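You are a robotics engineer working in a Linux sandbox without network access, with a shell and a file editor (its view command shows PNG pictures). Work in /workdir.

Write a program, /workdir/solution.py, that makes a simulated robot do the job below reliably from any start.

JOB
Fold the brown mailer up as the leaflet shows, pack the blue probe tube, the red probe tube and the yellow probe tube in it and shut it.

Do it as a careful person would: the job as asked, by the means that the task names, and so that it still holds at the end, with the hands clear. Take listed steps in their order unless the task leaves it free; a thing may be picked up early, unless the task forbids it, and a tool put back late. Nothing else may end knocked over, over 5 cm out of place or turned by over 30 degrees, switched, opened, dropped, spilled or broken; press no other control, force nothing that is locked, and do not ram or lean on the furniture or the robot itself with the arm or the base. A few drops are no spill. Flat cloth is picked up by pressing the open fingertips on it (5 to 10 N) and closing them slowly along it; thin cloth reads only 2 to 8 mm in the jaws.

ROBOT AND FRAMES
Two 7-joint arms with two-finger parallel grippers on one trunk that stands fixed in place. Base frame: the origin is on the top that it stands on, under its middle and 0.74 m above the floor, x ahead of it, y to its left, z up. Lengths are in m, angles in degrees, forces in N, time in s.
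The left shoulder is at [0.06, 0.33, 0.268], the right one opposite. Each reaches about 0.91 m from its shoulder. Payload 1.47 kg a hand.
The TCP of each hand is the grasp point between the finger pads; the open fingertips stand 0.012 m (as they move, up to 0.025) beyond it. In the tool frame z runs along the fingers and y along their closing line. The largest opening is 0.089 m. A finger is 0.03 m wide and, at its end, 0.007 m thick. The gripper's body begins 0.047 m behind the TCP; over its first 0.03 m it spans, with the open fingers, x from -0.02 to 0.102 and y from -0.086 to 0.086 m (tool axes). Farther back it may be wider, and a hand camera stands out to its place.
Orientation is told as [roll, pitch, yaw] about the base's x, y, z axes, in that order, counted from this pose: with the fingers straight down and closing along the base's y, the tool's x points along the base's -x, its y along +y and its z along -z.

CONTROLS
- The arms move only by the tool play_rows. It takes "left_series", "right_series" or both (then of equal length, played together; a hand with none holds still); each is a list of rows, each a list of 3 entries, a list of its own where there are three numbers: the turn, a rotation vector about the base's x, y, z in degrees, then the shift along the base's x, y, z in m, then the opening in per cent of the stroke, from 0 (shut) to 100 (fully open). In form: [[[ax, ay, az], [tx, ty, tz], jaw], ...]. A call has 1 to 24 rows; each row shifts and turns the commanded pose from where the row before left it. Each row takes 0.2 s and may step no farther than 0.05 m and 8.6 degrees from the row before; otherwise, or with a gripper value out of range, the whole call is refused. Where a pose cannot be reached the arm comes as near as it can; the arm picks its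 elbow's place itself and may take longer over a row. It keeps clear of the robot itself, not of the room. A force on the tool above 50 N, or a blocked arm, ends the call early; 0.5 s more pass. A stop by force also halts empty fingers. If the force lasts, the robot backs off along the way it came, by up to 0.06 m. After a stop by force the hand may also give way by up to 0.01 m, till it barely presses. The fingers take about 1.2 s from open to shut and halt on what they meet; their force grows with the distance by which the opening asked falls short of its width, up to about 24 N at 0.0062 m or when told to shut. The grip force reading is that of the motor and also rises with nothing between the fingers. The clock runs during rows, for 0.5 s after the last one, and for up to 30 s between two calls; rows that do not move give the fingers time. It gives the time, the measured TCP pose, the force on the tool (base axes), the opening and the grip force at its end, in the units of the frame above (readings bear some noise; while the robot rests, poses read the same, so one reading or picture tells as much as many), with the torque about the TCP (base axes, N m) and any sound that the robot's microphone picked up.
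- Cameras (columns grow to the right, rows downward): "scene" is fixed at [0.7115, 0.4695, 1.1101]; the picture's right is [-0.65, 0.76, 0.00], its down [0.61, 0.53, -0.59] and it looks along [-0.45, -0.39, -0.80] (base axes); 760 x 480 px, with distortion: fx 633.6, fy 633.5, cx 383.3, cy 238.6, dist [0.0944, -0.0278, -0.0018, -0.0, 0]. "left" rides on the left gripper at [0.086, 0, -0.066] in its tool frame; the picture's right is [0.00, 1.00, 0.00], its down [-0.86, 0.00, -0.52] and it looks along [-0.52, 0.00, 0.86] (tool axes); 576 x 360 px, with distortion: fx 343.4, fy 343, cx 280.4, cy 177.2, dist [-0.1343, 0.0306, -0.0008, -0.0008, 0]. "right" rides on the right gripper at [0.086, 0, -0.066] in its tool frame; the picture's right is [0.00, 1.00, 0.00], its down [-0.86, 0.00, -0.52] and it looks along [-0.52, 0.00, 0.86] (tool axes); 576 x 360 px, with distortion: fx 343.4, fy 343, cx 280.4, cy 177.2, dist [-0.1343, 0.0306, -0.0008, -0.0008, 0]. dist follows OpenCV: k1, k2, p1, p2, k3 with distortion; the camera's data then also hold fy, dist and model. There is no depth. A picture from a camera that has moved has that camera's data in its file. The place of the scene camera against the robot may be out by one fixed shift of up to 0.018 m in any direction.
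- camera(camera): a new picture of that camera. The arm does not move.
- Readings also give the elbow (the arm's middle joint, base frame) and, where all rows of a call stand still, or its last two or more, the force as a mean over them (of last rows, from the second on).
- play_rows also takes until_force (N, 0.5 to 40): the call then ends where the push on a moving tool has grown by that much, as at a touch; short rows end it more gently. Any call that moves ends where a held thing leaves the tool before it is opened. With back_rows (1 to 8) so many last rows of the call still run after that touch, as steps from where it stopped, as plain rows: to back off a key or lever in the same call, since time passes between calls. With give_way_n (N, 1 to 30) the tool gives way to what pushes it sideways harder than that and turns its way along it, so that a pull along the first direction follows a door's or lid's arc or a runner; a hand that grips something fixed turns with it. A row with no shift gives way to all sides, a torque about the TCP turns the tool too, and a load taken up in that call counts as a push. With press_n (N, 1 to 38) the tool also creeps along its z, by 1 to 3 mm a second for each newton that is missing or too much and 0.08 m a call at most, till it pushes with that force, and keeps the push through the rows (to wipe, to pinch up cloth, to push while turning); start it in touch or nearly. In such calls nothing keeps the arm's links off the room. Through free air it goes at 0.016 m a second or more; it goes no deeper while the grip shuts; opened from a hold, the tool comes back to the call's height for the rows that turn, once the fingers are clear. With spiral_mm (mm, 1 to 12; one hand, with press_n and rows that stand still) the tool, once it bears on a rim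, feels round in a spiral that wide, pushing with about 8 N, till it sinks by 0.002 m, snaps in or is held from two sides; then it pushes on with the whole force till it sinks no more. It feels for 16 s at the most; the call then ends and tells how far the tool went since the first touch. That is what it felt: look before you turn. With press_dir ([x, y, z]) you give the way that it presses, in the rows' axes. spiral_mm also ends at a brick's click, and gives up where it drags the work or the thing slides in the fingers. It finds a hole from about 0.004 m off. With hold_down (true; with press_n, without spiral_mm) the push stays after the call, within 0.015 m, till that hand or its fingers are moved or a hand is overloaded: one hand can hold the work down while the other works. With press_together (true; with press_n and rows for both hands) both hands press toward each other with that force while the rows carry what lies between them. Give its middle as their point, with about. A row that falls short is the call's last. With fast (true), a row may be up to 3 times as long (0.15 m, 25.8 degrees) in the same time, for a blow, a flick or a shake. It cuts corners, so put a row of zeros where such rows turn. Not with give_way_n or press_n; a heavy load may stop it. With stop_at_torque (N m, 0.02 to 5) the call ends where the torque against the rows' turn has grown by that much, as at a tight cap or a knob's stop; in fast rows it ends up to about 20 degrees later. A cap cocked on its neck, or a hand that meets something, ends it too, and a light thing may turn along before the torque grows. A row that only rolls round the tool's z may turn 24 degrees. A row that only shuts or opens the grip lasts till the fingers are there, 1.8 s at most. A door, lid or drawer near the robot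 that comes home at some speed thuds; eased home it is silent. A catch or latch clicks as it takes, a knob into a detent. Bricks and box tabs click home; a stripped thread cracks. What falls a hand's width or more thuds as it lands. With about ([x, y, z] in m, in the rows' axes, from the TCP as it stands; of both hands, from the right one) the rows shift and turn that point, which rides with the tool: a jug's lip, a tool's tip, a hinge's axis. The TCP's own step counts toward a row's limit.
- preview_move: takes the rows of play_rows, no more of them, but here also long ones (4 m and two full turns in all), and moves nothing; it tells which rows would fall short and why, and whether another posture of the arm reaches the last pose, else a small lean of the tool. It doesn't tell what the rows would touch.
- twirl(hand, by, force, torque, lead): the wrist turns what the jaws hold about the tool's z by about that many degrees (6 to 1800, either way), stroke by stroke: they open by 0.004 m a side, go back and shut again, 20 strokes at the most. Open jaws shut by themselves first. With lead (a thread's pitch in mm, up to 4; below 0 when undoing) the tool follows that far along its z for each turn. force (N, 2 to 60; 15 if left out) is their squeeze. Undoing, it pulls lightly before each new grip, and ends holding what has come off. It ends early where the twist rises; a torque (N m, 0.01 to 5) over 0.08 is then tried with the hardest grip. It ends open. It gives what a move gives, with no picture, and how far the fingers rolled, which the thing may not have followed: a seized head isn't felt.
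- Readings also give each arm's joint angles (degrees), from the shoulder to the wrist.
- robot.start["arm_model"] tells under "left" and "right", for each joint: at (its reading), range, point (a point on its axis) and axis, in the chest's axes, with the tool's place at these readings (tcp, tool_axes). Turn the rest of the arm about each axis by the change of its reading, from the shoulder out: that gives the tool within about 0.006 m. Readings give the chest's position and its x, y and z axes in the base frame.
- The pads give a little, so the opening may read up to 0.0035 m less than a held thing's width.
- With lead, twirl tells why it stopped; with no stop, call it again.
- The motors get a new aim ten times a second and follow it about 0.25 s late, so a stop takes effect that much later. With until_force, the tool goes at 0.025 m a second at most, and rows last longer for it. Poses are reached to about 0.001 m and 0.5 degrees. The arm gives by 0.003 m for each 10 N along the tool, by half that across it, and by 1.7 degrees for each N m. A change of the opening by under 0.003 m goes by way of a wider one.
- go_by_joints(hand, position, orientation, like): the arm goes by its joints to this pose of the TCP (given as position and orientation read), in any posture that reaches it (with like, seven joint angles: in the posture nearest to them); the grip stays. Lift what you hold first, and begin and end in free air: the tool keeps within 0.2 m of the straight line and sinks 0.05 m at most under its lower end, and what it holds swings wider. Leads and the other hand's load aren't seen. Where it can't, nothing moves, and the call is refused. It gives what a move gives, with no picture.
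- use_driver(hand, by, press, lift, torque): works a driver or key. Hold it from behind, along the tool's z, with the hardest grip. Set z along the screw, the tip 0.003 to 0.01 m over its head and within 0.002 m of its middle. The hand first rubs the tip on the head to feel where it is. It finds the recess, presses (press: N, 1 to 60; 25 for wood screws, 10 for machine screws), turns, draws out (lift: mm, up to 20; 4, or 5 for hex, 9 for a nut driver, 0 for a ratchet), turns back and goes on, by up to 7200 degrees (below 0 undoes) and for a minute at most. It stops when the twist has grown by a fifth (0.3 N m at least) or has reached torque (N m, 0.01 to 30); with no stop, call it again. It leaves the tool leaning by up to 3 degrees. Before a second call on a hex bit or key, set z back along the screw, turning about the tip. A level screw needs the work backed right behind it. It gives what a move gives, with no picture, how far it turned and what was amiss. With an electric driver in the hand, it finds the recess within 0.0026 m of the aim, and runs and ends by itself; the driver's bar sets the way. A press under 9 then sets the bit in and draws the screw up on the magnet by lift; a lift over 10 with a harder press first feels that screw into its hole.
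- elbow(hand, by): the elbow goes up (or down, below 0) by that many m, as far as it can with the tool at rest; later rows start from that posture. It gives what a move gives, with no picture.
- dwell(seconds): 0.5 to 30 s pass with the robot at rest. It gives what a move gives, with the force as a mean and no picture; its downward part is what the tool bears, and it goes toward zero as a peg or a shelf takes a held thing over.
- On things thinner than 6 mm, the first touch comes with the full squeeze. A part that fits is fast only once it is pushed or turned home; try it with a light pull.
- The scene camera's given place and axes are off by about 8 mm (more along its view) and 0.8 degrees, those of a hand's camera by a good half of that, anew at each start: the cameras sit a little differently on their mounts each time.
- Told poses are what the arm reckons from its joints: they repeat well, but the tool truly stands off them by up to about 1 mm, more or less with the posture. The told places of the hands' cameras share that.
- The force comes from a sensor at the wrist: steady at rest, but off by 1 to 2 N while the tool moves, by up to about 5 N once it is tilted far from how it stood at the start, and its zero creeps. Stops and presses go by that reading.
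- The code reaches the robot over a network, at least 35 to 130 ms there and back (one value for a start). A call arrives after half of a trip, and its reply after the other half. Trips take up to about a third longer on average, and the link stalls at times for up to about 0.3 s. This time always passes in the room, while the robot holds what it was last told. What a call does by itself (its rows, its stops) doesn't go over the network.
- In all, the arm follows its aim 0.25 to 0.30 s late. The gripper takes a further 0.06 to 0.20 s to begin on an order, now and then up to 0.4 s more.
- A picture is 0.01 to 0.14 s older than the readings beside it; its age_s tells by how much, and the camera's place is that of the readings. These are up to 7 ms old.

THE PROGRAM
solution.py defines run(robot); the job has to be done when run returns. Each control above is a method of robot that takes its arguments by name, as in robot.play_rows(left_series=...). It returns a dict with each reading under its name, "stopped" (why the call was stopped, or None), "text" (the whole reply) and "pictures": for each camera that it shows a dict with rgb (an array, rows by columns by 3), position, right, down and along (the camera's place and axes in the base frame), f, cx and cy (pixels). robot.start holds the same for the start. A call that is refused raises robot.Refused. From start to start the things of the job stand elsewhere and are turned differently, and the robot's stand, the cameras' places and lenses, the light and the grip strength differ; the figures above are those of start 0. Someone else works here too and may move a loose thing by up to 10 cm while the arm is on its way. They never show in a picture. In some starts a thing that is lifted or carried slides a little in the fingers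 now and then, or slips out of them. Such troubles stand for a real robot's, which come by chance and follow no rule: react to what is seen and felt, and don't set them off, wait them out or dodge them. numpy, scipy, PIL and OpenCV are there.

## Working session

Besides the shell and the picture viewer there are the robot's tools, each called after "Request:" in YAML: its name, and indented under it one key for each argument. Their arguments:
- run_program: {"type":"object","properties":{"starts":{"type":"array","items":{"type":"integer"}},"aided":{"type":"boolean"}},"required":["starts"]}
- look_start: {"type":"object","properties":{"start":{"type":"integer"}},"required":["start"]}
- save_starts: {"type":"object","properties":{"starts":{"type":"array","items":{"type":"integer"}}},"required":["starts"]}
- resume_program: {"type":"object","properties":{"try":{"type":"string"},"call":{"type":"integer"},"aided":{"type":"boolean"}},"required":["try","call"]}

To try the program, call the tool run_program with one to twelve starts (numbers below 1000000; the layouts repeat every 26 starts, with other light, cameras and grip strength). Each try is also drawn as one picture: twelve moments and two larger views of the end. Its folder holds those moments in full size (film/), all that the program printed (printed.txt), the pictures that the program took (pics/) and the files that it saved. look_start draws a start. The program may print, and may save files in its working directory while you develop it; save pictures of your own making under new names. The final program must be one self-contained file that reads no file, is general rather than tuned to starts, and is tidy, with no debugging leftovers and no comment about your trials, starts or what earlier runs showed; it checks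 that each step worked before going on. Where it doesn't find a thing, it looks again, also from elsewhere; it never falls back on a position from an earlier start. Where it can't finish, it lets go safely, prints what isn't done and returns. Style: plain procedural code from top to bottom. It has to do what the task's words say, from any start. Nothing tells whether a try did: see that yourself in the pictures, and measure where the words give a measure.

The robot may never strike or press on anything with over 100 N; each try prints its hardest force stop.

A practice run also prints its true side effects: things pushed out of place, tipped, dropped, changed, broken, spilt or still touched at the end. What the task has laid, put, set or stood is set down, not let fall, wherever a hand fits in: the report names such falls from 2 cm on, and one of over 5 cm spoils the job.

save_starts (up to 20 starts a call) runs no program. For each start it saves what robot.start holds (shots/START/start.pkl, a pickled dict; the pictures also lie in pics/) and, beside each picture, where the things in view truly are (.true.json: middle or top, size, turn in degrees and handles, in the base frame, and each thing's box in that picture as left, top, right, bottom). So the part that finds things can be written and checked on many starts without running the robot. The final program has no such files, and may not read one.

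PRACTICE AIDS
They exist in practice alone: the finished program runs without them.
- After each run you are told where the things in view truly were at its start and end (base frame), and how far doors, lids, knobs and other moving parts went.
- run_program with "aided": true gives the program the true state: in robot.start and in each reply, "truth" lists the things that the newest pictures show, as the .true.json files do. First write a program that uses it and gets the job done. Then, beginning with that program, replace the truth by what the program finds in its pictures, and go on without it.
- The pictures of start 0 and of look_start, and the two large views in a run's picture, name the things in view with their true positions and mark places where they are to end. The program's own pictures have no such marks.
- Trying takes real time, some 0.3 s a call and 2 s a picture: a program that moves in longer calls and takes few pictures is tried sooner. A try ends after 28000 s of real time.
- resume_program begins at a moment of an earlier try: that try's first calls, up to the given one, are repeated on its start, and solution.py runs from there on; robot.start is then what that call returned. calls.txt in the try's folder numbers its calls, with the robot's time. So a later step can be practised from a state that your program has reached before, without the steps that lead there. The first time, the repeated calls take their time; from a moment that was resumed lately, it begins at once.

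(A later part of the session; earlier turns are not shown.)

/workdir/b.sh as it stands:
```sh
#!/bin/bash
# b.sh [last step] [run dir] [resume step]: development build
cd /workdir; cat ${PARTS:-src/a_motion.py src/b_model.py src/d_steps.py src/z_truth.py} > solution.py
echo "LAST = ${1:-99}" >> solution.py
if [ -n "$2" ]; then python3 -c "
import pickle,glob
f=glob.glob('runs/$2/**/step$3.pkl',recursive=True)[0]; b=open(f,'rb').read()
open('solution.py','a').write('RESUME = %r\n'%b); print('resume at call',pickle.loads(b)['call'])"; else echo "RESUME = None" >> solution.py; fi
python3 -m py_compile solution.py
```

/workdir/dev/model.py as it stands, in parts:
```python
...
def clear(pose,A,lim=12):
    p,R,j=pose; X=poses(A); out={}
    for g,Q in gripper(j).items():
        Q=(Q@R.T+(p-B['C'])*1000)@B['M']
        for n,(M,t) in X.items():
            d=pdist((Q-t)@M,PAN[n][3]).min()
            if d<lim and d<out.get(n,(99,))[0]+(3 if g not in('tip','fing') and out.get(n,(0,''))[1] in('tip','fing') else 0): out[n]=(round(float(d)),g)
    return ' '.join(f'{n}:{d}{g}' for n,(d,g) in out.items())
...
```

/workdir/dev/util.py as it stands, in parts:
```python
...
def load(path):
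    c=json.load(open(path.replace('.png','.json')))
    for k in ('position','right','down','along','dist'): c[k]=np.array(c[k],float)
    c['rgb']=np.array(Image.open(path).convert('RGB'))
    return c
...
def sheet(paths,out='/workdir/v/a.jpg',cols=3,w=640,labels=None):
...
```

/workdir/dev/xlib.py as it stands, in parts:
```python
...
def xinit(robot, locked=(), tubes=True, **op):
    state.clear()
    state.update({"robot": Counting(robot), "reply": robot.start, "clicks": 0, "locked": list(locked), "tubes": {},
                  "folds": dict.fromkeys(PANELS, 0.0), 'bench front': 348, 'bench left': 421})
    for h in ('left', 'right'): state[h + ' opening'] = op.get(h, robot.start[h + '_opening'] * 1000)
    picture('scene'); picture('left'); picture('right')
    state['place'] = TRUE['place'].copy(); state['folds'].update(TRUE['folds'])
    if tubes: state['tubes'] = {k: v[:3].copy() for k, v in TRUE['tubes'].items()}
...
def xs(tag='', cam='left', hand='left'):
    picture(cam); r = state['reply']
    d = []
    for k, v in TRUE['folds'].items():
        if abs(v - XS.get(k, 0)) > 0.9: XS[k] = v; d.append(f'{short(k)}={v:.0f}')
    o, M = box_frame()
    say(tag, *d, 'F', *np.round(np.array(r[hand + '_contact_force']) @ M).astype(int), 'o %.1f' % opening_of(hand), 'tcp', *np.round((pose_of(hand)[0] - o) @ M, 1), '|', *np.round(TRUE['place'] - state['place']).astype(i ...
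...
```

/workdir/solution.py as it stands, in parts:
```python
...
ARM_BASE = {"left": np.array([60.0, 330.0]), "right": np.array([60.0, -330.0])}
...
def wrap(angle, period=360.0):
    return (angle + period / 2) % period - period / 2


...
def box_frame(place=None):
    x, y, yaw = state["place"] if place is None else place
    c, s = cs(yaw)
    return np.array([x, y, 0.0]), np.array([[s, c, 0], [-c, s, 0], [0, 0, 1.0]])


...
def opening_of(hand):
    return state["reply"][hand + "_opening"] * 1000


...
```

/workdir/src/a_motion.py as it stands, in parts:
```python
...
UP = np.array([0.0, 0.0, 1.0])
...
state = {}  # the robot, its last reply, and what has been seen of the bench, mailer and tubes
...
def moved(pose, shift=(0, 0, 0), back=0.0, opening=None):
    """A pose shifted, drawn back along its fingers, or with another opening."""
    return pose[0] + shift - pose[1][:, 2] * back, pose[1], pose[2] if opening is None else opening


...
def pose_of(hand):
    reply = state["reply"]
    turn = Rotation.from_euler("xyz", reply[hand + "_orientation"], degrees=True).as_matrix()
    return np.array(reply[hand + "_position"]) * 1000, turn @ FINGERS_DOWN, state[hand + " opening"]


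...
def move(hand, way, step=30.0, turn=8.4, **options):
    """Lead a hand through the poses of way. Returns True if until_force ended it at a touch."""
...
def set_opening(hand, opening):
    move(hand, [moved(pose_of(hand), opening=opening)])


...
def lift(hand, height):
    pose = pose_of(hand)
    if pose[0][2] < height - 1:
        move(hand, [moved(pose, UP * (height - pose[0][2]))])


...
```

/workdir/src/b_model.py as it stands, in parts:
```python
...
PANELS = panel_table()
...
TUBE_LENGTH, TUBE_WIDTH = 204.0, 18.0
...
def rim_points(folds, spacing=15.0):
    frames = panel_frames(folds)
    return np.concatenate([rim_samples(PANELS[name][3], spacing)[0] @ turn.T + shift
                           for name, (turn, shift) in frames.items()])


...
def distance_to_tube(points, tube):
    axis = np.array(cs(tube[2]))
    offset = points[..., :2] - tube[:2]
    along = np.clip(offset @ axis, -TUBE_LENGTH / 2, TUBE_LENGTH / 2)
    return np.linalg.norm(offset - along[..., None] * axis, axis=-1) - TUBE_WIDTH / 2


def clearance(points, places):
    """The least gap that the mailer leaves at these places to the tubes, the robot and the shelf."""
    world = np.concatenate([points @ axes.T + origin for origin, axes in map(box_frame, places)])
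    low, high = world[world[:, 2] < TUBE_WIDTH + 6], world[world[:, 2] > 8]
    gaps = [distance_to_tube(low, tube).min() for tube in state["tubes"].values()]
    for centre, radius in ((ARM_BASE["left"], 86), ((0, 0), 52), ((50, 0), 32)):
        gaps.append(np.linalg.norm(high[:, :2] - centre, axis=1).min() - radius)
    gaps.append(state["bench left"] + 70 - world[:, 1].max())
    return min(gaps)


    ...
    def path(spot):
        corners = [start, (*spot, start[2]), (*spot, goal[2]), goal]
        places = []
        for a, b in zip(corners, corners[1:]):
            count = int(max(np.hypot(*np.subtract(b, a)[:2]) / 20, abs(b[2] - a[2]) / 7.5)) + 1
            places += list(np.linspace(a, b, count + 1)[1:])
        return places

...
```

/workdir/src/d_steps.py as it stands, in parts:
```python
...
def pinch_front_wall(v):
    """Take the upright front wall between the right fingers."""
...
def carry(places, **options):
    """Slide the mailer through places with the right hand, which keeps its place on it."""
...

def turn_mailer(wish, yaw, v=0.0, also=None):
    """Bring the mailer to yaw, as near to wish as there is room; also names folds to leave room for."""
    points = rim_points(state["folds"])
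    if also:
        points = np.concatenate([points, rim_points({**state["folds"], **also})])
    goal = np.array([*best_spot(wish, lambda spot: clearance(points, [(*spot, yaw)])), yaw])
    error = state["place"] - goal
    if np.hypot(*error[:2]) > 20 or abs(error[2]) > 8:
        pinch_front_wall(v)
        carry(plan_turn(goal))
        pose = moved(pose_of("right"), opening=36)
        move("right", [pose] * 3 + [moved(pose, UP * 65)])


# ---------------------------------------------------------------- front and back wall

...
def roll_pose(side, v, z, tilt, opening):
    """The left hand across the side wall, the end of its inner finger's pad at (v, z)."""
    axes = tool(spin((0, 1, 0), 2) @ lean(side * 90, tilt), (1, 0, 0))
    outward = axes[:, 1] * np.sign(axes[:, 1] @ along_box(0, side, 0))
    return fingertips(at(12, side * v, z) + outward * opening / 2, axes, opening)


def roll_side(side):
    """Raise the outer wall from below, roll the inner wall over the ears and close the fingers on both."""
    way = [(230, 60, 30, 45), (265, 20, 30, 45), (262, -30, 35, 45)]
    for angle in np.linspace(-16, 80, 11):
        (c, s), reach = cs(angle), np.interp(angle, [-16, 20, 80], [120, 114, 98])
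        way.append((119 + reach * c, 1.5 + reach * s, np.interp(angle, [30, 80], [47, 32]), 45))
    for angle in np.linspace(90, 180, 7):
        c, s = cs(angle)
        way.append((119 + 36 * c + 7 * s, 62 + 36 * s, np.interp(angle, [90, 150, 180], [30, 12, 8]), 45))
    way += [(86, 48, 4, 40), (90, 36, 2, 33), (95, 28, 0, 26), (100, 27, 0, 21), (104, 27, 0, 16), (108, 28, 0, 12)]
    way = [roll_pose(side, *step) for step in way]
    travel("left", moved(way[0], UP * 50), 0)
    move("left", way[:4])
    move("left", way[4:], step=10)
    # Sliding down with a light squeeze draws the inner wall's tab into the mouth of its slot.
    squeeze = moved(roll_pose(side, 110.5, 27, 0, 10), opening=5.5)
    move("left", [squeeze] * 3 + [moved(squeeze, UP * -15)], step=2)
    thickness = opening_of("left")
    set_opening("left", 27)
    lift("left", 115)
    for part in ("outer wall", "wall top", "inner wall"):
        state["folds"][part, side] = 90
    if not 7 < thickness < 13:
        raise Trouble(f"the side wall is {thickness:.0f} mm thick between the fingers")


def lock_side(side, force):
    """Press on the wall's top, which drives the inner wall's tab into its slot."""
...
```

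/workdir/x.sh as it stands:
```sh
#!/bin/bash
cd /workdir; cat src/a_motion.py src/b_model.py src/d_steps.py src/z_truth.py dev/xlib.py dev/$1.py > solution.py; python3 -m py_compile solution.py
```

Request:
resume_program:
  try: "048_start19"
  call: 101
  aided: true

```text
start 19: the program ran to its end; ended at 220 s after 17 calls; force stops 0; side effects: mailer is still touched; picture: runs/049_start19/film.png
truly, at the start (base frame, m): brown mailer middle [0.235, 0.196, 0.002], turned 75.0 degrees; blue probe tube middle [0.184, -0.106, 0.009], turned -175.0 degrees; brown mailer inside top [0.231, 0.197, 0.003], turned 75.0 degrees; red probe tube middle [0.097, -0.161, 0.009], turned 178.0 degrees; yellow probe tube middle [0.056, -0.205, 0.009], turned 180.0 degrees; brown mailer right front ear middle [0.345, 0.309, 0.002], turned to -0.0 degrees (shut 90.0, open 0.0); brown mailer front wall middle [0.311, 0.176, 0.002], turned to 0.0 degrees (shut 90.0, open 0.0); brown mailer right outer wall middle [0.273, 0.34, 0.002], turned to -0.0 degrees (shut 90.0, open 0.0); brown mailer right wall top middle [0.282, 0.372, 0.002], turned to -0.0 degrees (shut 90.0, open 0.0); brown mailer right inner wall middle [0.29, 0.403, 0.002], turned to 0.0 degrees (shut 90.0, open 0.0); brown mailer left front ear middle [0.275, 0.044, 0.002], turned to -0.0 degrees (shut 90.0, open 0.0); brown mailer right back ear middle [0.196, 0.349, 0.002], turned to 0.0 degrees (shut 90.0, open 0.0); brown mailer back wall middle [0.159, 0.216, 0.002], turned to -0.0 degrees (shut 90.0, open 0.0); brown mailer left inner wall middle [0.18, -0.01, 0.002], turned to 0.0 degrees (shut 90.0, open 0.0); brown mailer left wall top middle [0.189, 0.021, 0.002], turned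 to -0.0 degrees (shut 90.0, open 0.0); brown mailer left outer wall middle [0.197, 0.052, 0.002], turned to -0.0 degrees (shut 90.0, open 0.0)
truly, at the end (base frame, m): brown mailer middle [0.255, 0.15, 0.002], turned 2.0 degrees; blue probe tube middle [0.184, -0.106, 0.009], turned -175.0 degrees; brown mailer inside top [0.254, 0.154, 0.003], turned 2.0 degrees; red probe tube middle [0.097, -0.161, 0.009], turned 178.0 degrees; yellow probe tube middle [0.056, -0.205, 0.009], turned 180.0 degrees; brown mailer front wall middle [0.256, 0.097, 0.03], turned to 80.9 degrees (shut 90.0, open 0.0); brown mailer back wall middle [0.253, 0.203, 0.031], turned to 82.6 degrees (shut 90.0, open 0.0); brown mailer right inner wall middle [0.396, 0.156, 0.068], turned to 51.5 degrees (shut 90.0, open 0.0); brown mailer left front ear middle [0.119, 0.092, 0.029], turned to -0.5 degrees (shut 90.0, open 0.0); brown mailer right lid wing middle [0.382, 0.215, 0.107], turned to 4.5 degrees (shut 90.0, open 0.0); brown mailer left outer wall middle [0.106, 0.145, 0.002], turned to 0.1 degrees (shut 90.0, open 0.0); brown mailer right wall top middle [0.417, 0.156, 0.045], turned to 43.5 degrees (shut 90.0, open 0.0); brown mailer left back ear middle [0.115, 0.198, 0.029], turned to -0.4 degrees (shut 90.0, open 0.0); brown mailer lid middle [0.252, 0.212, 0.107], turned to 1.1 degrees (shut 90.0, open 0.0); brown mailer right outer wall middle [0.396, 0.155, 0.022], turned to 42.5 degrees (shut 90.0, open 0.0); brown mailer right front ear middle [0.372, 0.122, 0.033], turned to 87.9 degrees (shut 90.0, open 0.0)
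truly, parts that move: brown mailer right front ear turns from 90 (shut) to 0 (open) degrees: -0 at the start, -10.5 to 163.3 on the way, 87.9 at the end; brown mailer front wall turns from 90 (shut) to 0 (open) degrees: 0 at the start, 0 to 139.9 on the way, 80.9 at the end; brown mailer right outer wall turns from 90 (shut) to 0 (open) degrees: -0 at the start, -0.2 to 90.1 on the way, 42.5 at the end; brown mailer right wall top turns from 90 (shut) to 0 (open) degrees: -0 at the start, -0 to 81.5 on the way, 43.5 at the end; brown mailer right inner wall turns from 90 (shut) to 0 (open) degrees: 0 at the start, 0 to 100.1 on the way, 51.5 at the end; brown mailer left front ear turns from 90 (shut) to 0 (open) degrees: -0 at the start, -10.5 to 0.1 on the way, -0.5 at the end; brown mailer right back ear turns from 90 (shut) to 0 (open) degrees: 0 at the start, -13 to 150.5 on the way, 89.3 at the end; brown mailer back wall turns from 90 (shut) to 0 (open) degrees: -0 at the start, -0.2 to 142.2 on the way, 82.6 at the end
 208 c4  front=81 back=82 lid=1 fe+=90 ow+=89 wt+=82 iw+=85 F -1 -2 7 o 17.3 tcp 13.7 112.8 54.5 | 0 0 0
 209 c6 shut fe+=89 wt+=78 iw+=92 F -1 -7 16 o 15.6 tcp 13.8 114.2 54.6 | 0 0 0
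27.9
True
 211 c8 slid wt+=73 iw+=100 F 0 2 0 o 13.7 tcp 13.2 115.1 54.5 | 0 1 0
 212 c10 open wt+=72 iw+=91 F 0 -1 1 o 26.8 tcp 12.8 115.9 54.6 | 0 1 0
 213 c12 up fe+=88 ow+=50 wt+=44 iw+=52 w+=4 F 0 0 0 o 26.8 tcp 12.1 115.1 114.5 | 0 1 0
 220 c17 pressed ow+=42 F 0 0 0 o 0.0 tcp 10.2 178.3 147.1 | 1 0 0
```

```bash
cd /workdir; cat > dev/x4.py <<'E'
def run(robot):
    xinit(robot, left=12, right=0); side = 1
    state['place'] = np.array([254., 150, 2])
    move('left', [roll_pose(side, 95, 30, 0, 26)] * 4); xs()
    move('left', [roll_pose(side, *w) for w in [(95, 27, 0, 26), (100, 23, 0, 21), (104, 23, 0, 16), (108, 25, 0, 12)]], step=10); xs()
    squeeze = moved(roll_pose(side, 110.5, 27, 0, 10), opening=0)
    move("left", [squeeze]); xs('shut'); print(state['reply']['left_gripper_force'])
    set_opening('left', 7); xs('eased'); print(state['reply']['left_gripper_force'])
    print(move("left", [moved(pose_of('left'), UP * -13)], step=2, until_force=26)); xs('slid')
    set_opening('left', 27); xs('open')
    lift('left', 115); xs('up')
    lock_side(side, 24); xs('pressed')
E
./x.sh x4
```

```text
(no output)
```

Request:
resume_program:
  try: "048_start19"
  call: 101
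  aided: true

```text
start 19: the program ran to its end; ended at 226 s after 22 calls; force stops 0; side effects: mailer is still touched; picture: runs/050_start19/film.png
truly, at the start (base frame, m): brown mailer middle [0.235, 0.196, 0.002], turned 75.0 degrees; blue probe tube middle [0.184, -0.106, 0.009], turned -175.0 degrees; brown mailer inside top [0.231, 0.197, 0.003], turned 75.0 degrees; red probe tube middle [0.097, -0.161, 0.009], turned 178.0 degrees; yellow probe tube middle [0.056, -0.205, 0.009], turned 180.0 degrees; brown mailer right front ear middle [0.345, 0.309, 0.002], turned to -0.0 degrees (shut 90.0, open 0.0); brown mailer front wall middle [0.311, 0.176, 0.002], turned to 0.0 degrees (shut 90.0, open 0.0); brown mailer right outer wall middle [0.273, 0.34, 0.002], turned to -0.0 degrees (shut 90.0, open 0.0); brown mailer right wall top middle [0.282, 0.372, 0.002], turned to -0.0 degrees (shut 90.0, open 0.0); brown mailer right inner wall middle [0.29, 0.403, 0.002], turned to 0.0 degrees (shut 90.0, open 0.0); brown mailer left front ear middle [0.275, 0.044, 0.002], turned to -0.0 degrees (shut 90.0, open 0.0); brown mailer right back ear middle [0.196, 0.349, 0.002], turned to 0.0 degrees (shut 90.0, open 0.0); brown mailer back wall middle [0.159, 0.216, 0.002], turned to -0.0 degrees (shut 90.0, open 0.0); brown mailer left inner wall middle [0.18, -0.01, 0.002], turned to 0.0 degrees (shut 90.0, open 0.0); brown mailer left wall top middle [0.189, 0.021, 0.002], turned to -0.0 degrees (shut 90.0, open 0.0); brown mailer left outer wall middle [0.197, 0.052, 0.002], turned to -0.0 degrees (shut 90.0, open 0.0)
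truly, at the end (base frame, m): brown mailer middle [0.255, 0.15, 0.002], turned 2.0 degrees; blue probe tube middle [0.184, -0.106, 0.009], turned -175.0 degrees; brown mailer inside top [0.254, 0.154, 0.003], turned 2.0 degrees; red probe tube middle [0.097, -0.161, 0.009], turned 178.0 degrees; yellow probe tube middle [0.056, -0.205, 0.009], turned 180.0 degrees; brown mailer front wall middle [0.256, 0.097, 0.03], turned to 81.1 degrees (shut 90.0, open 0.0); brown mailer back wall middle [0.253, 0.203, 0.031], turned to 81.9 degrees (shut 90.0, open 0.0); brown mailer left front ear middle [0.119, 0.092, 0.029], turned to -0.5 degrees (shut 90.0, open 0.0); brown mailer right lid wing middle [0.382, 0.216, 0.107], turned to 4.5 degrees (shut 90.0, open 0.0); brown mailer left outer wall middle [0.106, 0.145, 0.002], turned to 0.1 degrees (shut 90.0, open 0.0); brown mailer left back ear middle [0.116, 0.199, 0.029], turned to -0.4 degrees (shut 90.0, open 0.0); brown mailer right wall top middle [0.371, 0.154, 0.061], turned to 80.9 degrees (shut 90.0, open 0.0); brown mailer lid middle [0.252, 0.213, 0.107], turned to 1.1 degrees (shut 90.0, open 0.0); brown mailer left wall top middle [0.073, 0.144, 0.002], turned to -0.0 degrees (shut 90.0, open 0.0); brown mailer right outer wall middle [0.374, 0.154, 0.031], turned to 89.5 degrees (shut 90.0, open 0.0); brown mailer left lid wing middle [0.123, 0.209, 0.107], turned to 0.1 degrees (shut 90.0, open 0.0)
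truly, parts that move: brown mailer right front ear turns from 90 (shut) to 0 (open) degrees: -0 at the start, -0 to 90.4 on the way, 89.3 at the end; brown mailer front wall turns from 90 (shut) to 0 (open) degrees: 0 at the start, 0 to 81.1 on the way, 81.1 at the end; brown mailer right outer wall turns from 90 (shut) to 0 (open) degrees: -0 at the start, -0 to 90.2 on the way, 89.5 at the end; brown mailer right wall top turns from 90 (shut) to 0 (open) degrees: -0 at the start, -0 to 81.5 on the way, 80.9 at the end; brown mailer right inner wall turns from 90 (shut) to 0 (open) degrees: 0 at the start, 0 to 111.3 on the way, 98.2 at the end; brown mailer left front ear turns from 90 (shut) to 0 (open) degrees: -0 at the start, -0.5 to -0 on the way, -0.5 at the end; brown mailer right back ear turns from 90 (shut) to 0 (open) degrees: 0 at the start, 0 to 0 on the way, 0 at the end; brown mailer back wall turns from 90 (shut) to 0 (open) degrees: -0 at the start, -0 to 82 on the way, 81.9 at the end
 210 c5  front=81 back=82 lid=1 fe+=89 ow+=88 wt+=78 iw+=76 w+=4 F 0 1 0 o 26.8 tcp 12.0 108.8 52.5 | 0 0 0
 212 c7  wt+=74 iw+=98 F -1 0 0 o 14.9 tcp 13.1 114.0 49.7 | 0 0 0
 213 c9 shut ow+=90 wt+=69 iw+=111 F 0 3 -4 o 9.2 tcp 12.4 116.1 50.8 | 0 1 0
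19.3
 215 c11 eased F 0 1 0 o 9.2 tcp 12.3 116.2 50.4 | 0 1 0
18.7
True
 217 c13 slid wt+=73 iw+=107 F -1 1 0 o 9.2 tcp 12.7 116.0 50.0 | 0 1 0
 218 c15 open F 0 0 0 o 27.6 tcp 12.9 115.1 50.0 | 0 1 0
 219 c17 up F 0 1 0 o 27.6 tcp 12.9 114.8 115.2 | 0 1 0
 224 c20 heard: click
 226 c22 pressed wt+=81 F 0 0 0 o 0.0 tcp 11.2 182.3 149.0 | 1 0 0
```

```bash
cd /workdir; cat > dev/x4.py <<'E'
def run(robot):
    xinit(robot, left=0, right=0); side = 1
    state['place'] = np.array([254., 150, 2]); xs()
    set_opening('left', 9.3); xs('eased'); print(state['reply']['left_gripper_force'])
    print(move("left", [moved(pose_of('left'), UP * -13)], step=2, until_force=26)); xs('slid')
    set_opening('left', 27); xs('open')
    lift('left', 115); xs('up')
E
./x.sh x4; sed -n 108,111p runs/050_start19/calls.txt
```

```text
108 211.7 s camera
109 213.3 s play_rows
110 213.3 s camera
111 214.6 s play_rows
```

Request:
resume_program:
  try: "050_start19"
  call: 110
  aided: true

```text
start 19: the program ran to its end; ended at 220 s after 12 calls; force stops 0; side effects: mailer is still touched; picture: runs/051_start19/film.png
truly, at the start (base frame, m): brown mailer middle [0.235, 0.196, 0.002], turned 75.0 degrees; blue probe tube middle [0.184, -0.106, 0.009], turned -175.0 degrees; brown mailer inside top [0.231, 0.197, 0.003], turned 75.0 degrees; red probe tube middle [0.097, -0.161, 0.009], turned 178.0 degrees; yellow probe tube middle [0.056, -0.205, 0.009], turned 180.0 degrees; brown mailer right front ear middle [0.345, 0.309, 0.002], turned to -0.0 degrees (shut 90.0, open 0.0); brown mailer front wall middle [0.311, 0.176, 0.002], turned to 0.0 degrees (shut 90.0, open 0.0); brown mailer right outer wall middle [0.273, 0.34, 0.002], turned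 to -0.0 degrees (shut 90.0, open 0.0); brown mailer right wall top middle [0.282, 0.372, 0.002], turned to -0.0 degrees (shut 90.0, open 0.0); brown mailer right inner wall middle [0.29, 0.403, 0.002], turned to 0.0 degrees (shut 90.0, open 0.0); brown mailer left front ear middle [0.275, 0.044, 0.002], turned to -0.0 degrees (shut 90.0, open 0.0); brown mailer right back ear middle [0.196, 0.349, 0.002], turned to 0.0 degrees (shut 90.0, open 0.0); brown mailer back wall middle [0.159, 0.216, 0.002], turned to -0.0 degrees (shut 90.0, open 0.0); brown mailer left inner wall middle [0.18, -0.01, 0.002], turned to 0.0 degrees (shut 90.0, open 0.0); brown mailer left wall top middle [0.189, 0.021, 0.002], turned to -0.0 degrees (shut 90.0, open 0.0); brown mailer left outer wall middle [0.197, 0.052, 0.002], turned to -0.0 degrees (shut 90.0, open 0.0)
truly, at the end (base frame, m): brown mailer middle [0.254, 0.151, 0.002], turned 2.0 degrees; blue probe tube middle [0.184, -0.106, 0.009], turned -175.0 degrees; brown mailer inside top [0.254, 0.155, 0.003], turned 2.0 degrees; red probe tube middle [0.097, -0.161, 0.009], turned 178.0 degrees; yellow probe tube middle [0.056, -0.205, 0.009], turned 180.0 degrees; brown mailer right wall top middle [0.37, 0.155, 0.061], turned to 73.9 degrees (shut 90.0, open 0.0); brown mailer front wall middle [0.256, 0.097, 0.03], turned to 80.9 degrees (shut 90.0, open 0.0); brown mailer right lid wing middle [0.38, 0.217, 0.107], turned to 4.5 degrees (shut 90.0, open 0.0); brown mailer right inner wall middle [0.366, 0.155, 0.034], turned to 105.2 degrees (shut 90.0, open 0.0); brown mailer right front ear middle [0.371, 0.123, 0.033], turned to 89.4 degrees (shut 90.0, open 0.0); brown mailer right outer wall middle [0.373, 0.155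, 0.031], turned to 89.7 degrees (shut 90.0, open 0.0); brown mailer back wall middle [0.252, 0.204, 0.031], turned to 81.9 degrees (shut 90.0, open 0.0); brown mailer left front ear middle [0.119, 0.092, 0.029], turned to -0.5 degrees (shut 90.0, open 0.0); brown mailer left outer wall middle [0.105, 0.145, 0.002], turned to 0.1 degrees (shut 90.0, open 0.0); brown mailer left back ear middle [0.114, 0.198, 0.029], turned to -0.4 degrees (shut 90.0, open 0.0); brown mailer lid middle [0.251, 0.214, 0.107], turned to 1.1 degrees (shut 90.0, open 0.0)
truly, parts that move: brown mailer right front ear turns from 90 (shut) to 0 (open) degrees: -0 at the start, -0 to 90.4 on the way, 89.4 at the end; brown mailer front wall turns from 90 (shut) to 0 (open) degrees: 0 at the start, 0 to 81.1 on the way, 80.9 at the end; brown mailer right outer wall turns from 90 (shut) to 0 (open) degrees: -0 at the start, -0 to 90.2 on the way, 89.7 at the end; brown mailer right wall top turns from 90 (shut) to 0 (open) degrees: -0 at the start, -0 to 81.5 on the way, 73.9 at the end; brown mailer right inner wall turns from 90 (shut) to 0 (open) degrees: 0 at the start, 0 to 111.3 on the way, 105.2 at the end; brown mailer left front ear turns from 90 (shut) to 0 (open) degrees: -0 at the start, -0.5 to -0 on the way, -0.5 at the end; brown mailer right back ear turns from 90 (shut) to 0 (open) degrees: 0 at the start, 0 to 0 on the way, 0 at the end; brown mailer back wall turns from 90 (shut) to 0 (open) degrees: -0 at the start, -0 to 82 on the way, 81.9 at the end
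 213 c4  front=81 back=82 lid=1 fe+=90 ow+=90 wt+=69 iw+=111 F -1 3 -4 o 9.2 tcp 12.3 115.7 50.9 | 0 1 0
 215 c6 eased iw+=109 F 0 0 0 o 10.0 tcp 12.3 115.5 50.4 | 0 1 0
3.6
False
 217 c8 slid wt+=74 iw+=106 F 0 2 3 o 9.6 tcp 13.0 116.1 40.1 | 0 1 0
 219 c10 open F 0 0 0 o 27.6 tcp 12.0 115.2 38.1 | 0 1 0
 220 c12 up w+=4 F 0 0 0 o 27.6 tcp 12.5 115.0 115.4 | 0 1 0
```

```bash
cd /workdir; python3 - <<'E'
s=open('src/d_steps.py').read()
s=s.replace('''(95, 28, 0, 26), (100, 27, 0, 21), (104, 27, 0, 16), (108, 28, 0, 12)]''','''(95, 27, 0, 26), (100, 23, 0, 21), (104, 23, 0, 16), (108, 25, 0, 12)]''')
i=s.index("    # Sliding down with a light squeeze"); j=s.index('    set_opening("left", 27)')
s=s[:i]+'''    for rise in (0, 3, 6):
        move("left", [moved(roll_pose(side, 110.5, 27 + rise, 0, 10), opening=0)])
        thickness = opening_of("left")
        if thickness < 11:
            break
    # Sliding down with a light squeeze draws the inner wall's tab into the mouth of its slot.
    set_opening("left", thickness - 0.9)
    move("left", [moved(pose_of("left"), UP * -13)], step=2, until_force=24)
'''+s[j:]
i=s.index("def turn_mailer"); j=s.index("# ---------------------------------------------------------------- front and back wall")
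s=s[:i]+'''def turn_mailer(wish, yaw, v=0.0, also=None):
    """Bring the mailer to yaw, as near to wish as there is room; also names folds to leave room for."""
    places = plan_turn(wish, yaw, v, {**state["folds"], **(also or {})})
    error = state["place"] - places[-1]
    if np.hypot(*error[:2]) > 20 or abs(error[2]) > 8:
        pinch_front_wall(v)
        carry(places)
        pose = moved(pose_of("right"), opening=36)
        move("right", [pose] * 3 + [moved(pose, UP * 65)])


'''+s[j:]
open('src/d_steps.py','w').write(s)
s=open('src/b_model.py').read()
i=s.index("def clearance")
s=s[:i]+'''def clearance(points, spots, yaw):
    """For each spot, the least gap that the mailer leaves there to the tubes, the robot and the shelf."""
    turned = points @ box_frame((0, 0, yaw))[1].T
    low = spots[:, None] + turned[turned[:, 2] < TUBE_WIDTH + 6, :2]
    high = spots[:, None] + turned[turned[:, 2] > 8, :2]
    gaps = [distance_to_tube(low, tube).min(1) for tube in state["tubes"].values()]
    for centre, radius in ((ARM_BASE["left"], 86), ((0, 0), 52), ((50, 0), 32)):
        gaps.append(np.linalg.norm(high - centre, axis=2).min(1) - radius)
    gaps.append(state["bench left"] + 70 - spots[:, 1] - turned[:, 1].max())
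    return np.min(gaps, 0)


def plan_turn(wish, yaw, v, later_folds):
    """The cheapest row of places that ends near wish at yaw, for a hand that holds the front wall at v."""
    start, edge = state["place"], state["bench front"]
    spots = np.array([(x, y) for x in np.arange(edge - 35, 160, -10.0) for y in np.arange(45, 310, 10.0)])
    yaws = np.linspace(start[2], yaw, int(abs(yaw - start[2]) / 7.5) + 2)
    yaws = np.concatenate([[start[2]] * 3, yaws, [yaw] * 3])
    points = rim_points(state["folds"], 24)
    steps = np.sum((spots[:, None] - spots) ** 2, 2) / 40
    cost, came_from = np.sum((spots - start[:2]) ** 2, 1) / 40, []
    for angle in yaws:
        grip = spots + (box_frame((0, 0, angle))[1] @ (49, v, 0))[:2]
        cost = cost + 4 * np.maximum(0, 12 - clearance(points, spots, angle))
        cost += 50 * np.maximum(0, np.linalg.norm(grip - ARM_BASE["right"], axis=1) - 675)
        came_from.append(np.argmin(cost + steps, 1))
        cost = np.min(cost + steps, 1)
    cost += 3 * np.linalg.norm(spots - wish, axis=1)
    cost += 60 * np.maximum(0, 12 - clearance(np.concatenate([points, rim_points(later_folds)]), spots, yaw))
    cost[np.abs(edge - 110 - spots[:, 0]) > 46] = np.inf
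    chain = [np.argmin(cost)]
    for choice in came_from[::-1]:
        chain.append(choice[chain[-1]])
    places = np.column_stack([spots[chain[::-1]], [*yaws, yaw]])
    places[1:-1] = (places[:-2] + 2 * places[1:-1] + places[2:]) / 4
    return [place for place, before in zip(places, [start, *places]) if np.abs(place - before).max() > 0.1]
'''
open('src/b_model.py','w').write(s)
E
./b.sh; cat dev/dry2.py; cat > dev/pl.py <<'E'
import sys,time,json,glob,pickle
sys.path.insert(0,'/workdir')
from solution import *
EDGE={**dict.fromkeys(range(26),348),**dict.fromkeys((17,20,21),298),**dict.fromkeys((1,2,6,7,8,18,23,25),398)}
for n in range(26):
    T={}
    for f in glob.glob(f'shots/{n}/**/*.true.json',recursive=True):
        j=json.load(open(f))
        for t in (j if isinstance(j,list) else j.get('things',j.get('truth'))): T[t['name']]=t
    state.clear(); state['bench front']=EDGE[n]; state['bench left']=420
    state['tubes']={k.split()[0]:np.array([t['centre'][0]*1000,t['centre'][1]*1000,wrap(t['yaw'],180)]) for k,t in T.items() if 'tube' in k}
    m=T['brown mailer']; state['place']=np.array([max(m['centre'][0]*1000,EDGE[n]-75),m['centre'][1]*1000,m['yaw']]); F=state['folds']=dict.fromkeys(PANELS,0.0)
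    state['bench left']=max(420,state['place'][1]+240)
    out=[]; t0=time.time()
    def go(wish,yaw,v=0,also=None):
        P=plan_turn(wish,yaw,v,{**F,**(also or {})}); pts=rim_points(F)
        g=min(clearance(pts,p[None,:2],p[2])[0] for p in P); r=max(np.linalg.norm((box_frame(p)[0]+box_frame(p)[1]@(49,v,0))[:2]-ARM_BASE['right']) for p in P)
        d=np.linalg.norm(np.diff(np.array([state['place']]+P)[:,:2],axis=0),axis=1)
        state['place']=P[-1]; out.append('(%3.0f,%3.0f) g%3.0f r%3.0f n%d d%2.0f'%(*P[-1][:2],g,r,len(P),d.max()))
    F['front']=82; go((265,150),-90,also={'back':143}); F['back']=82; go((255,150),0)
    for k in('front ear','back ear','outer wall','wall top','inner wall'):F[k,1]=90
    go((235,125),205)
    for k in('front ear','back ear','outer wall','wall top','inner wall','wing'):F[k,-1]=90
    go((250,140),0,-30); state['tubes']={}; go((min(285,EDGE[n]-65),40),90,-30)
    print(n,*out,'%.1f'%(time.time()-t0),sep=' | ')
E
python3 dev/pl.py
```

```text
# kinematic dry run with a world that follows the program's expectations
import sys, os, numpy as np, json, pickle
from scipy.spatial.transform import Rotation as Rot
os.makedirs('/tmp/dry',exist_ok=True); os.chdir('/tmp/dry')
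G={}; exec(open('/workdir/solution.py').read(),G); st=G['state']; s=int(sys.argv[1])
d=pickle.load(open(f'/workdir/shots/{s}/start.pkl','rb')); things={}
for c in('scene','left','right'):
    for t in json.load(open(f'/workdir/shots/{s}/pics/000_{c}.true.json'))['things']: things[t['name']]=t
class Robot:
    class Refused(Exception): pass
    def __init__(s):
        s.p={h:np.array(d[h+'_position']) for h in('left','right')}; s.R={h:G['FINGERS_DOWN'] for h in s.p}; s.j={h:100 for h in s.p}; s.n=0; s.start=s.r()
    def r(s,text=''):
        s.n+=1; o={'time_s':0,'text':text,'stopped':None}
        for h in s.p:
            w=s.j[h]*0.888; w=(3 if h=='right' else 9) if w==0 else 18 if abs(w-12)<0.1 else w
            o.update({h+'_position':s.p[h].tolist(),h+'_orientation':Rot.from_matrix(s.R[h]@G['FINGERS_DOWN']).as_euler('xyz',degrees=True).tolist(),h+'_opening':w/1000,h+'_contact_force':[0,0,0]})
        return o
    def play_rows(s,**k):
        for h in s.p:
            rows=k.get(h+'_series') or []; assert len(rows)<=24
            for a,t,j in rows:
                assert np.linalg.norm(t)<=0.05 and np.linalg.norm(a)<=8.6 and 0<=j<=100
                s.p[h]=s.p[h]+t; s.R[h]=Rot.from_rotvec(a,degrees=True).as_matrix()@s.R[h]; s.j[h]=j
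            if rows and k.get('until_force')==3 and k.get(h+'_series')[-1][2]!=1200/88.8: s.p[h][2]+=0.008; return s.r('stopped in row 1 as much as was asked')
        return s.r('heard: click' if k.get('press_n')==14 else '')
    def go_by_joints(s,hand,position,orientation,like=None): s.p[hand]=np.array(position); s.R[hand]=Rot.from_euler('xyz',orientation,degrees=True).as_matrix()@G['FINGERS_DOWN']; return s.r()
    def camera(s,camera):
        if st['tubes'] or st['locked']: G['TRUE'].update(place=st['place'].copy(),folds=dict(st['folds'])); G['TRUE']['tubes'].update({k:np.r_[v,9] for k,v in st['tubes'].items()}); T=[]
        else: T=list(things.values())
        return {'truth':T,'pictures':{camera:{k:np.array(v) if isinstance(v,list) else v for k,v in d['pictures']['scene'].items()}}}
    def dwell(s,seconds): return s.r()
    def elbow(s,hand,by): return s.r()
import time; t=time.time(); G['run'](Robot()); print(time.time()-t)
0 | (263,145) g 11 r533 n31 d 8 | (253,145) g 16 r498 n17 d 8 | (233,125) g 15 r543 n33 d10 | (253,135) g 23 r552 n35 d10 | (283, 45) g 76 r441 n18 d14 | 1.9
1 | (283,165) g 14 r620 n33 d10 | (253,155) g 13 r521 n18 d10 | (243,125) g 13 r560 n34 d10 | (253,135) g 23 r552 n33 d10 | (283, 45) g 76 r441 n18 d14 | 2.3
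2 | (283,275) g 11 r668 n28 d10 | (253,155) g 11 r635 n21 d14 | (243,125) g  9 r674 n36 d18 | (253,145) g 15 r567 n36 d10 | (283, 45) g 70 r451 n18 d14 | 2.2
3 | (263,155) g 11 r564 n30 d 8 | (253,145) g 16 r499 n18 d10 | (233,125) g 10 r553 n36 d10 | (253,135) g 23 r552 n35 d10 | (283, 45) g 76 r441 n18 d14 | 1.7
4 | (263,155) g 20 r550 n29 d 8 | (253,145) g 16 r499 n18 d10 | (233,125) g 15 r543 n34 d10 | (253,135) g 23 r552 n35 d10 | (283, 45) g 76 r441 n18 d14 | 1.6
5 | (263,145) g 13 r534 n30 d 8 | (253,145) g 16 r498 n17 d 8 | (233,125) g  9 r543 n33 d10 | (253,135) g 23 r552 n35 d10 | (283, 45) g 76 r441 n18 d14 | 1.7
6 | (273,195) g 16 r612 n35 d10 | (253,155) g 14 r549 n18 d10 | (243,125) g 11 r588 n36 d10 | (253,135) g 23 r552 n33 d10 | (283, 45) g 76 r441 n18 d14 | 2.2
7 | (263,165) g 19 r588 n32 d10 | (253,145) g 11 r517 n17 d 8 | (243,125) g  9 r557 n34 d10 | (253,135) g 23 r552 n33 d10 | (283, 45) g 76 r441 n18 d14 | 2.2
8 | (273,235) g  8 r588 n26 d23 | (253,155) g  8 r576 n19 d14 | (243,125) g  7 r638 n36 d10 | (253,135) g 23 r552 n33 d10 | (283, 45) g 76 r441 n18 d14 | 2.0
9 | (283,205) g 13 r615 n34 d13 | (253,155) g  5 r559 n18 d10 | (233,125) g  8 r602 n36 d10 | (253,135) g 23 r552 n35 d10 | (283, 45) g 76 r441 n18 d14 | 1.5
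10 | (263,145) g 11 r523 n32 d12 | (253,145) g 16 r498 n17 d 8 | (233,125) g 11 r543 n34 d10 | (253,135) g 23 r552 n35 d10 | (283, 45) g 76 r441 n18 d14 | 1.6
11 | (273,215) g 13 r624 n34 d13 | (253,155) g 12 r565 n18 d10 | (233,125) g 10 r601 n36 d10 | (253,135) g 23 r552 n35 d10 | (283, 45) g 76 r441 n18 d14 | 1.7
12 | (273,215) g 13 r624 n34 d10 | (253,155) g 11 r572 n19 d10 | (233,125) g 11 r620 n36 d10 | (253,135) g 23 r552 n35 d10 | (283, 45) g 76 r441 n18 d14 | 1.6
13 | (263,165) g 13 r521 n26 d10 | (253,145) g  9 r517 n17 d 8 | (233,125) g 12 r562 n34 d10 | (253,135) g 23 r552 n35 d10 | (283, 45) g 76 r441 n18 d14 | 1.6
14 | (263,155) g 20 r531 n26 d 9 | (253,145) g 14 r499 n18 d10 | (233,125) g  9 r543 n33 d10 | (253,135) g 23 r552 n35 d10 | (283, 45) g 76 r441 n18 d14 | 1.5
15 | (263,235) g  3 r586 n28 d21 | (253,155) g -6 r571 n21 d22 | (233,125) g  6 r660 n36 d12 | (253,135) g 12 r552 n35 d10 | (283, 45) g 76 r441 n18 d14 | 1.5
16 | (263,155) g 13 r547 n29 d 8 | (253,145) g 11 r507 n17 d 8 | (233,125) g  8 r548 n34 d10 | (253,135) g 23 r552 n35 d10 | (283, 45) g 76 r441 n18 d14 | 1.6
17 | (233,145) g 12 r569 n31 d13 | (233,145) g 16 r487 n21 d14 | (233,125) g 11 r539 n33 d10 | (233,135) g 16 r548 n33 d11 | (233, 45) g 28 r430 n18 d10 | 1.2
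18 | (263,165) g 18 r586 n31 d13 | (253,145) g 12 r517 n17 d 8 | (243,125) g 13 r562 n34 d10 | (253,135) g 23 r552 n33 d10 | (283, 45) g 76 r441 n18 d14 | 2.2
19 | (263,175) g 15 r579 n31 d10 | (253,145) g  8 r527 n17 d10 | (233,125) g  9 r571 n36 d10 | (253,135) g 23 r552 n35 d10 | (283, 45) g 76 r441 n18 d14 | 1.7
20 | (233,155) g 10 r555 n34 d13 | (233,145) g 11 r516 n21 d14 | (233,125) g 10 r547 n36 d10 | (233,135) g 16 r548 n33 d11 | (233, 45) g 28 r430 n18 d10 | 1.1
21 | (233,165) g  6 r547 n30 d13 | (233,145) g 13 r525 n21 d14 | (233,125) g 11 r560 n36 d10 | (233,135) g 16 r548 n33 d11 | (233, 45) g 28 r430 n18 d10 | 1.1
22 | (263,175) g 15 r574 n31 d17 | (253,145) g  9 r527 n17 d10 | (233,125) g  9 r576 n36 d10 | (253,135) g 23 r552 n35 d10 | (283, 45) g 76 r441 n18 d14 | 1.7
23 | (263,185) g 12 r603 n31 d10 | (253,155) g  8 r540 n19 d10 | (243,125) g 11 r585 n36 d10 | (253,135) g 23 r552 n33 d10 | (283, 45) g 76 r441 n18 d14 | 2.2
24 | (263,165) g 10 r567 n33 d 8 | (253,145) g 11 r517 n17 d 8 | (233,125) g 10 r557 n34 d10 | (253,135) g 23 r552 n35 d10 | (283, 45) g 76 r441 n18 d14 | 1.7
25 | (253,175) g 11 r574 n24 d10 | (253,155) g 11 r524 n18 d10 | (243,125) g  4 r581 n33 d11 | (253,135) g 23 r552 n33 d10 | (283, 45) g 76 r441 n18 d14 | 2.1
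```

```bash
cd /workdir; ls runs/04[378]_*/look*.pkl | wc -l; python3 -c "
from dev.util import *
import glob
ims=[];lab=[]
for d in ('048_start2','048_start21','043_start15','048_start11'):
    l=pickle.load(open(f'runs/{d}/look001.pkl','rb'))
    for h,p in l['pics']: ims.append(p['rgb']); lab.append(d[4:]+h)
sheet(ims,cols=7,w=285,labels=lab)
print(l['pics'][0][1].keys())"
```

```text
141
dict_keys(['position', 'right', 'down', 'along', 'f', 'cx', 'cy', 'fy', 'dist', 'model', 'age_s', 'rgb'])
```

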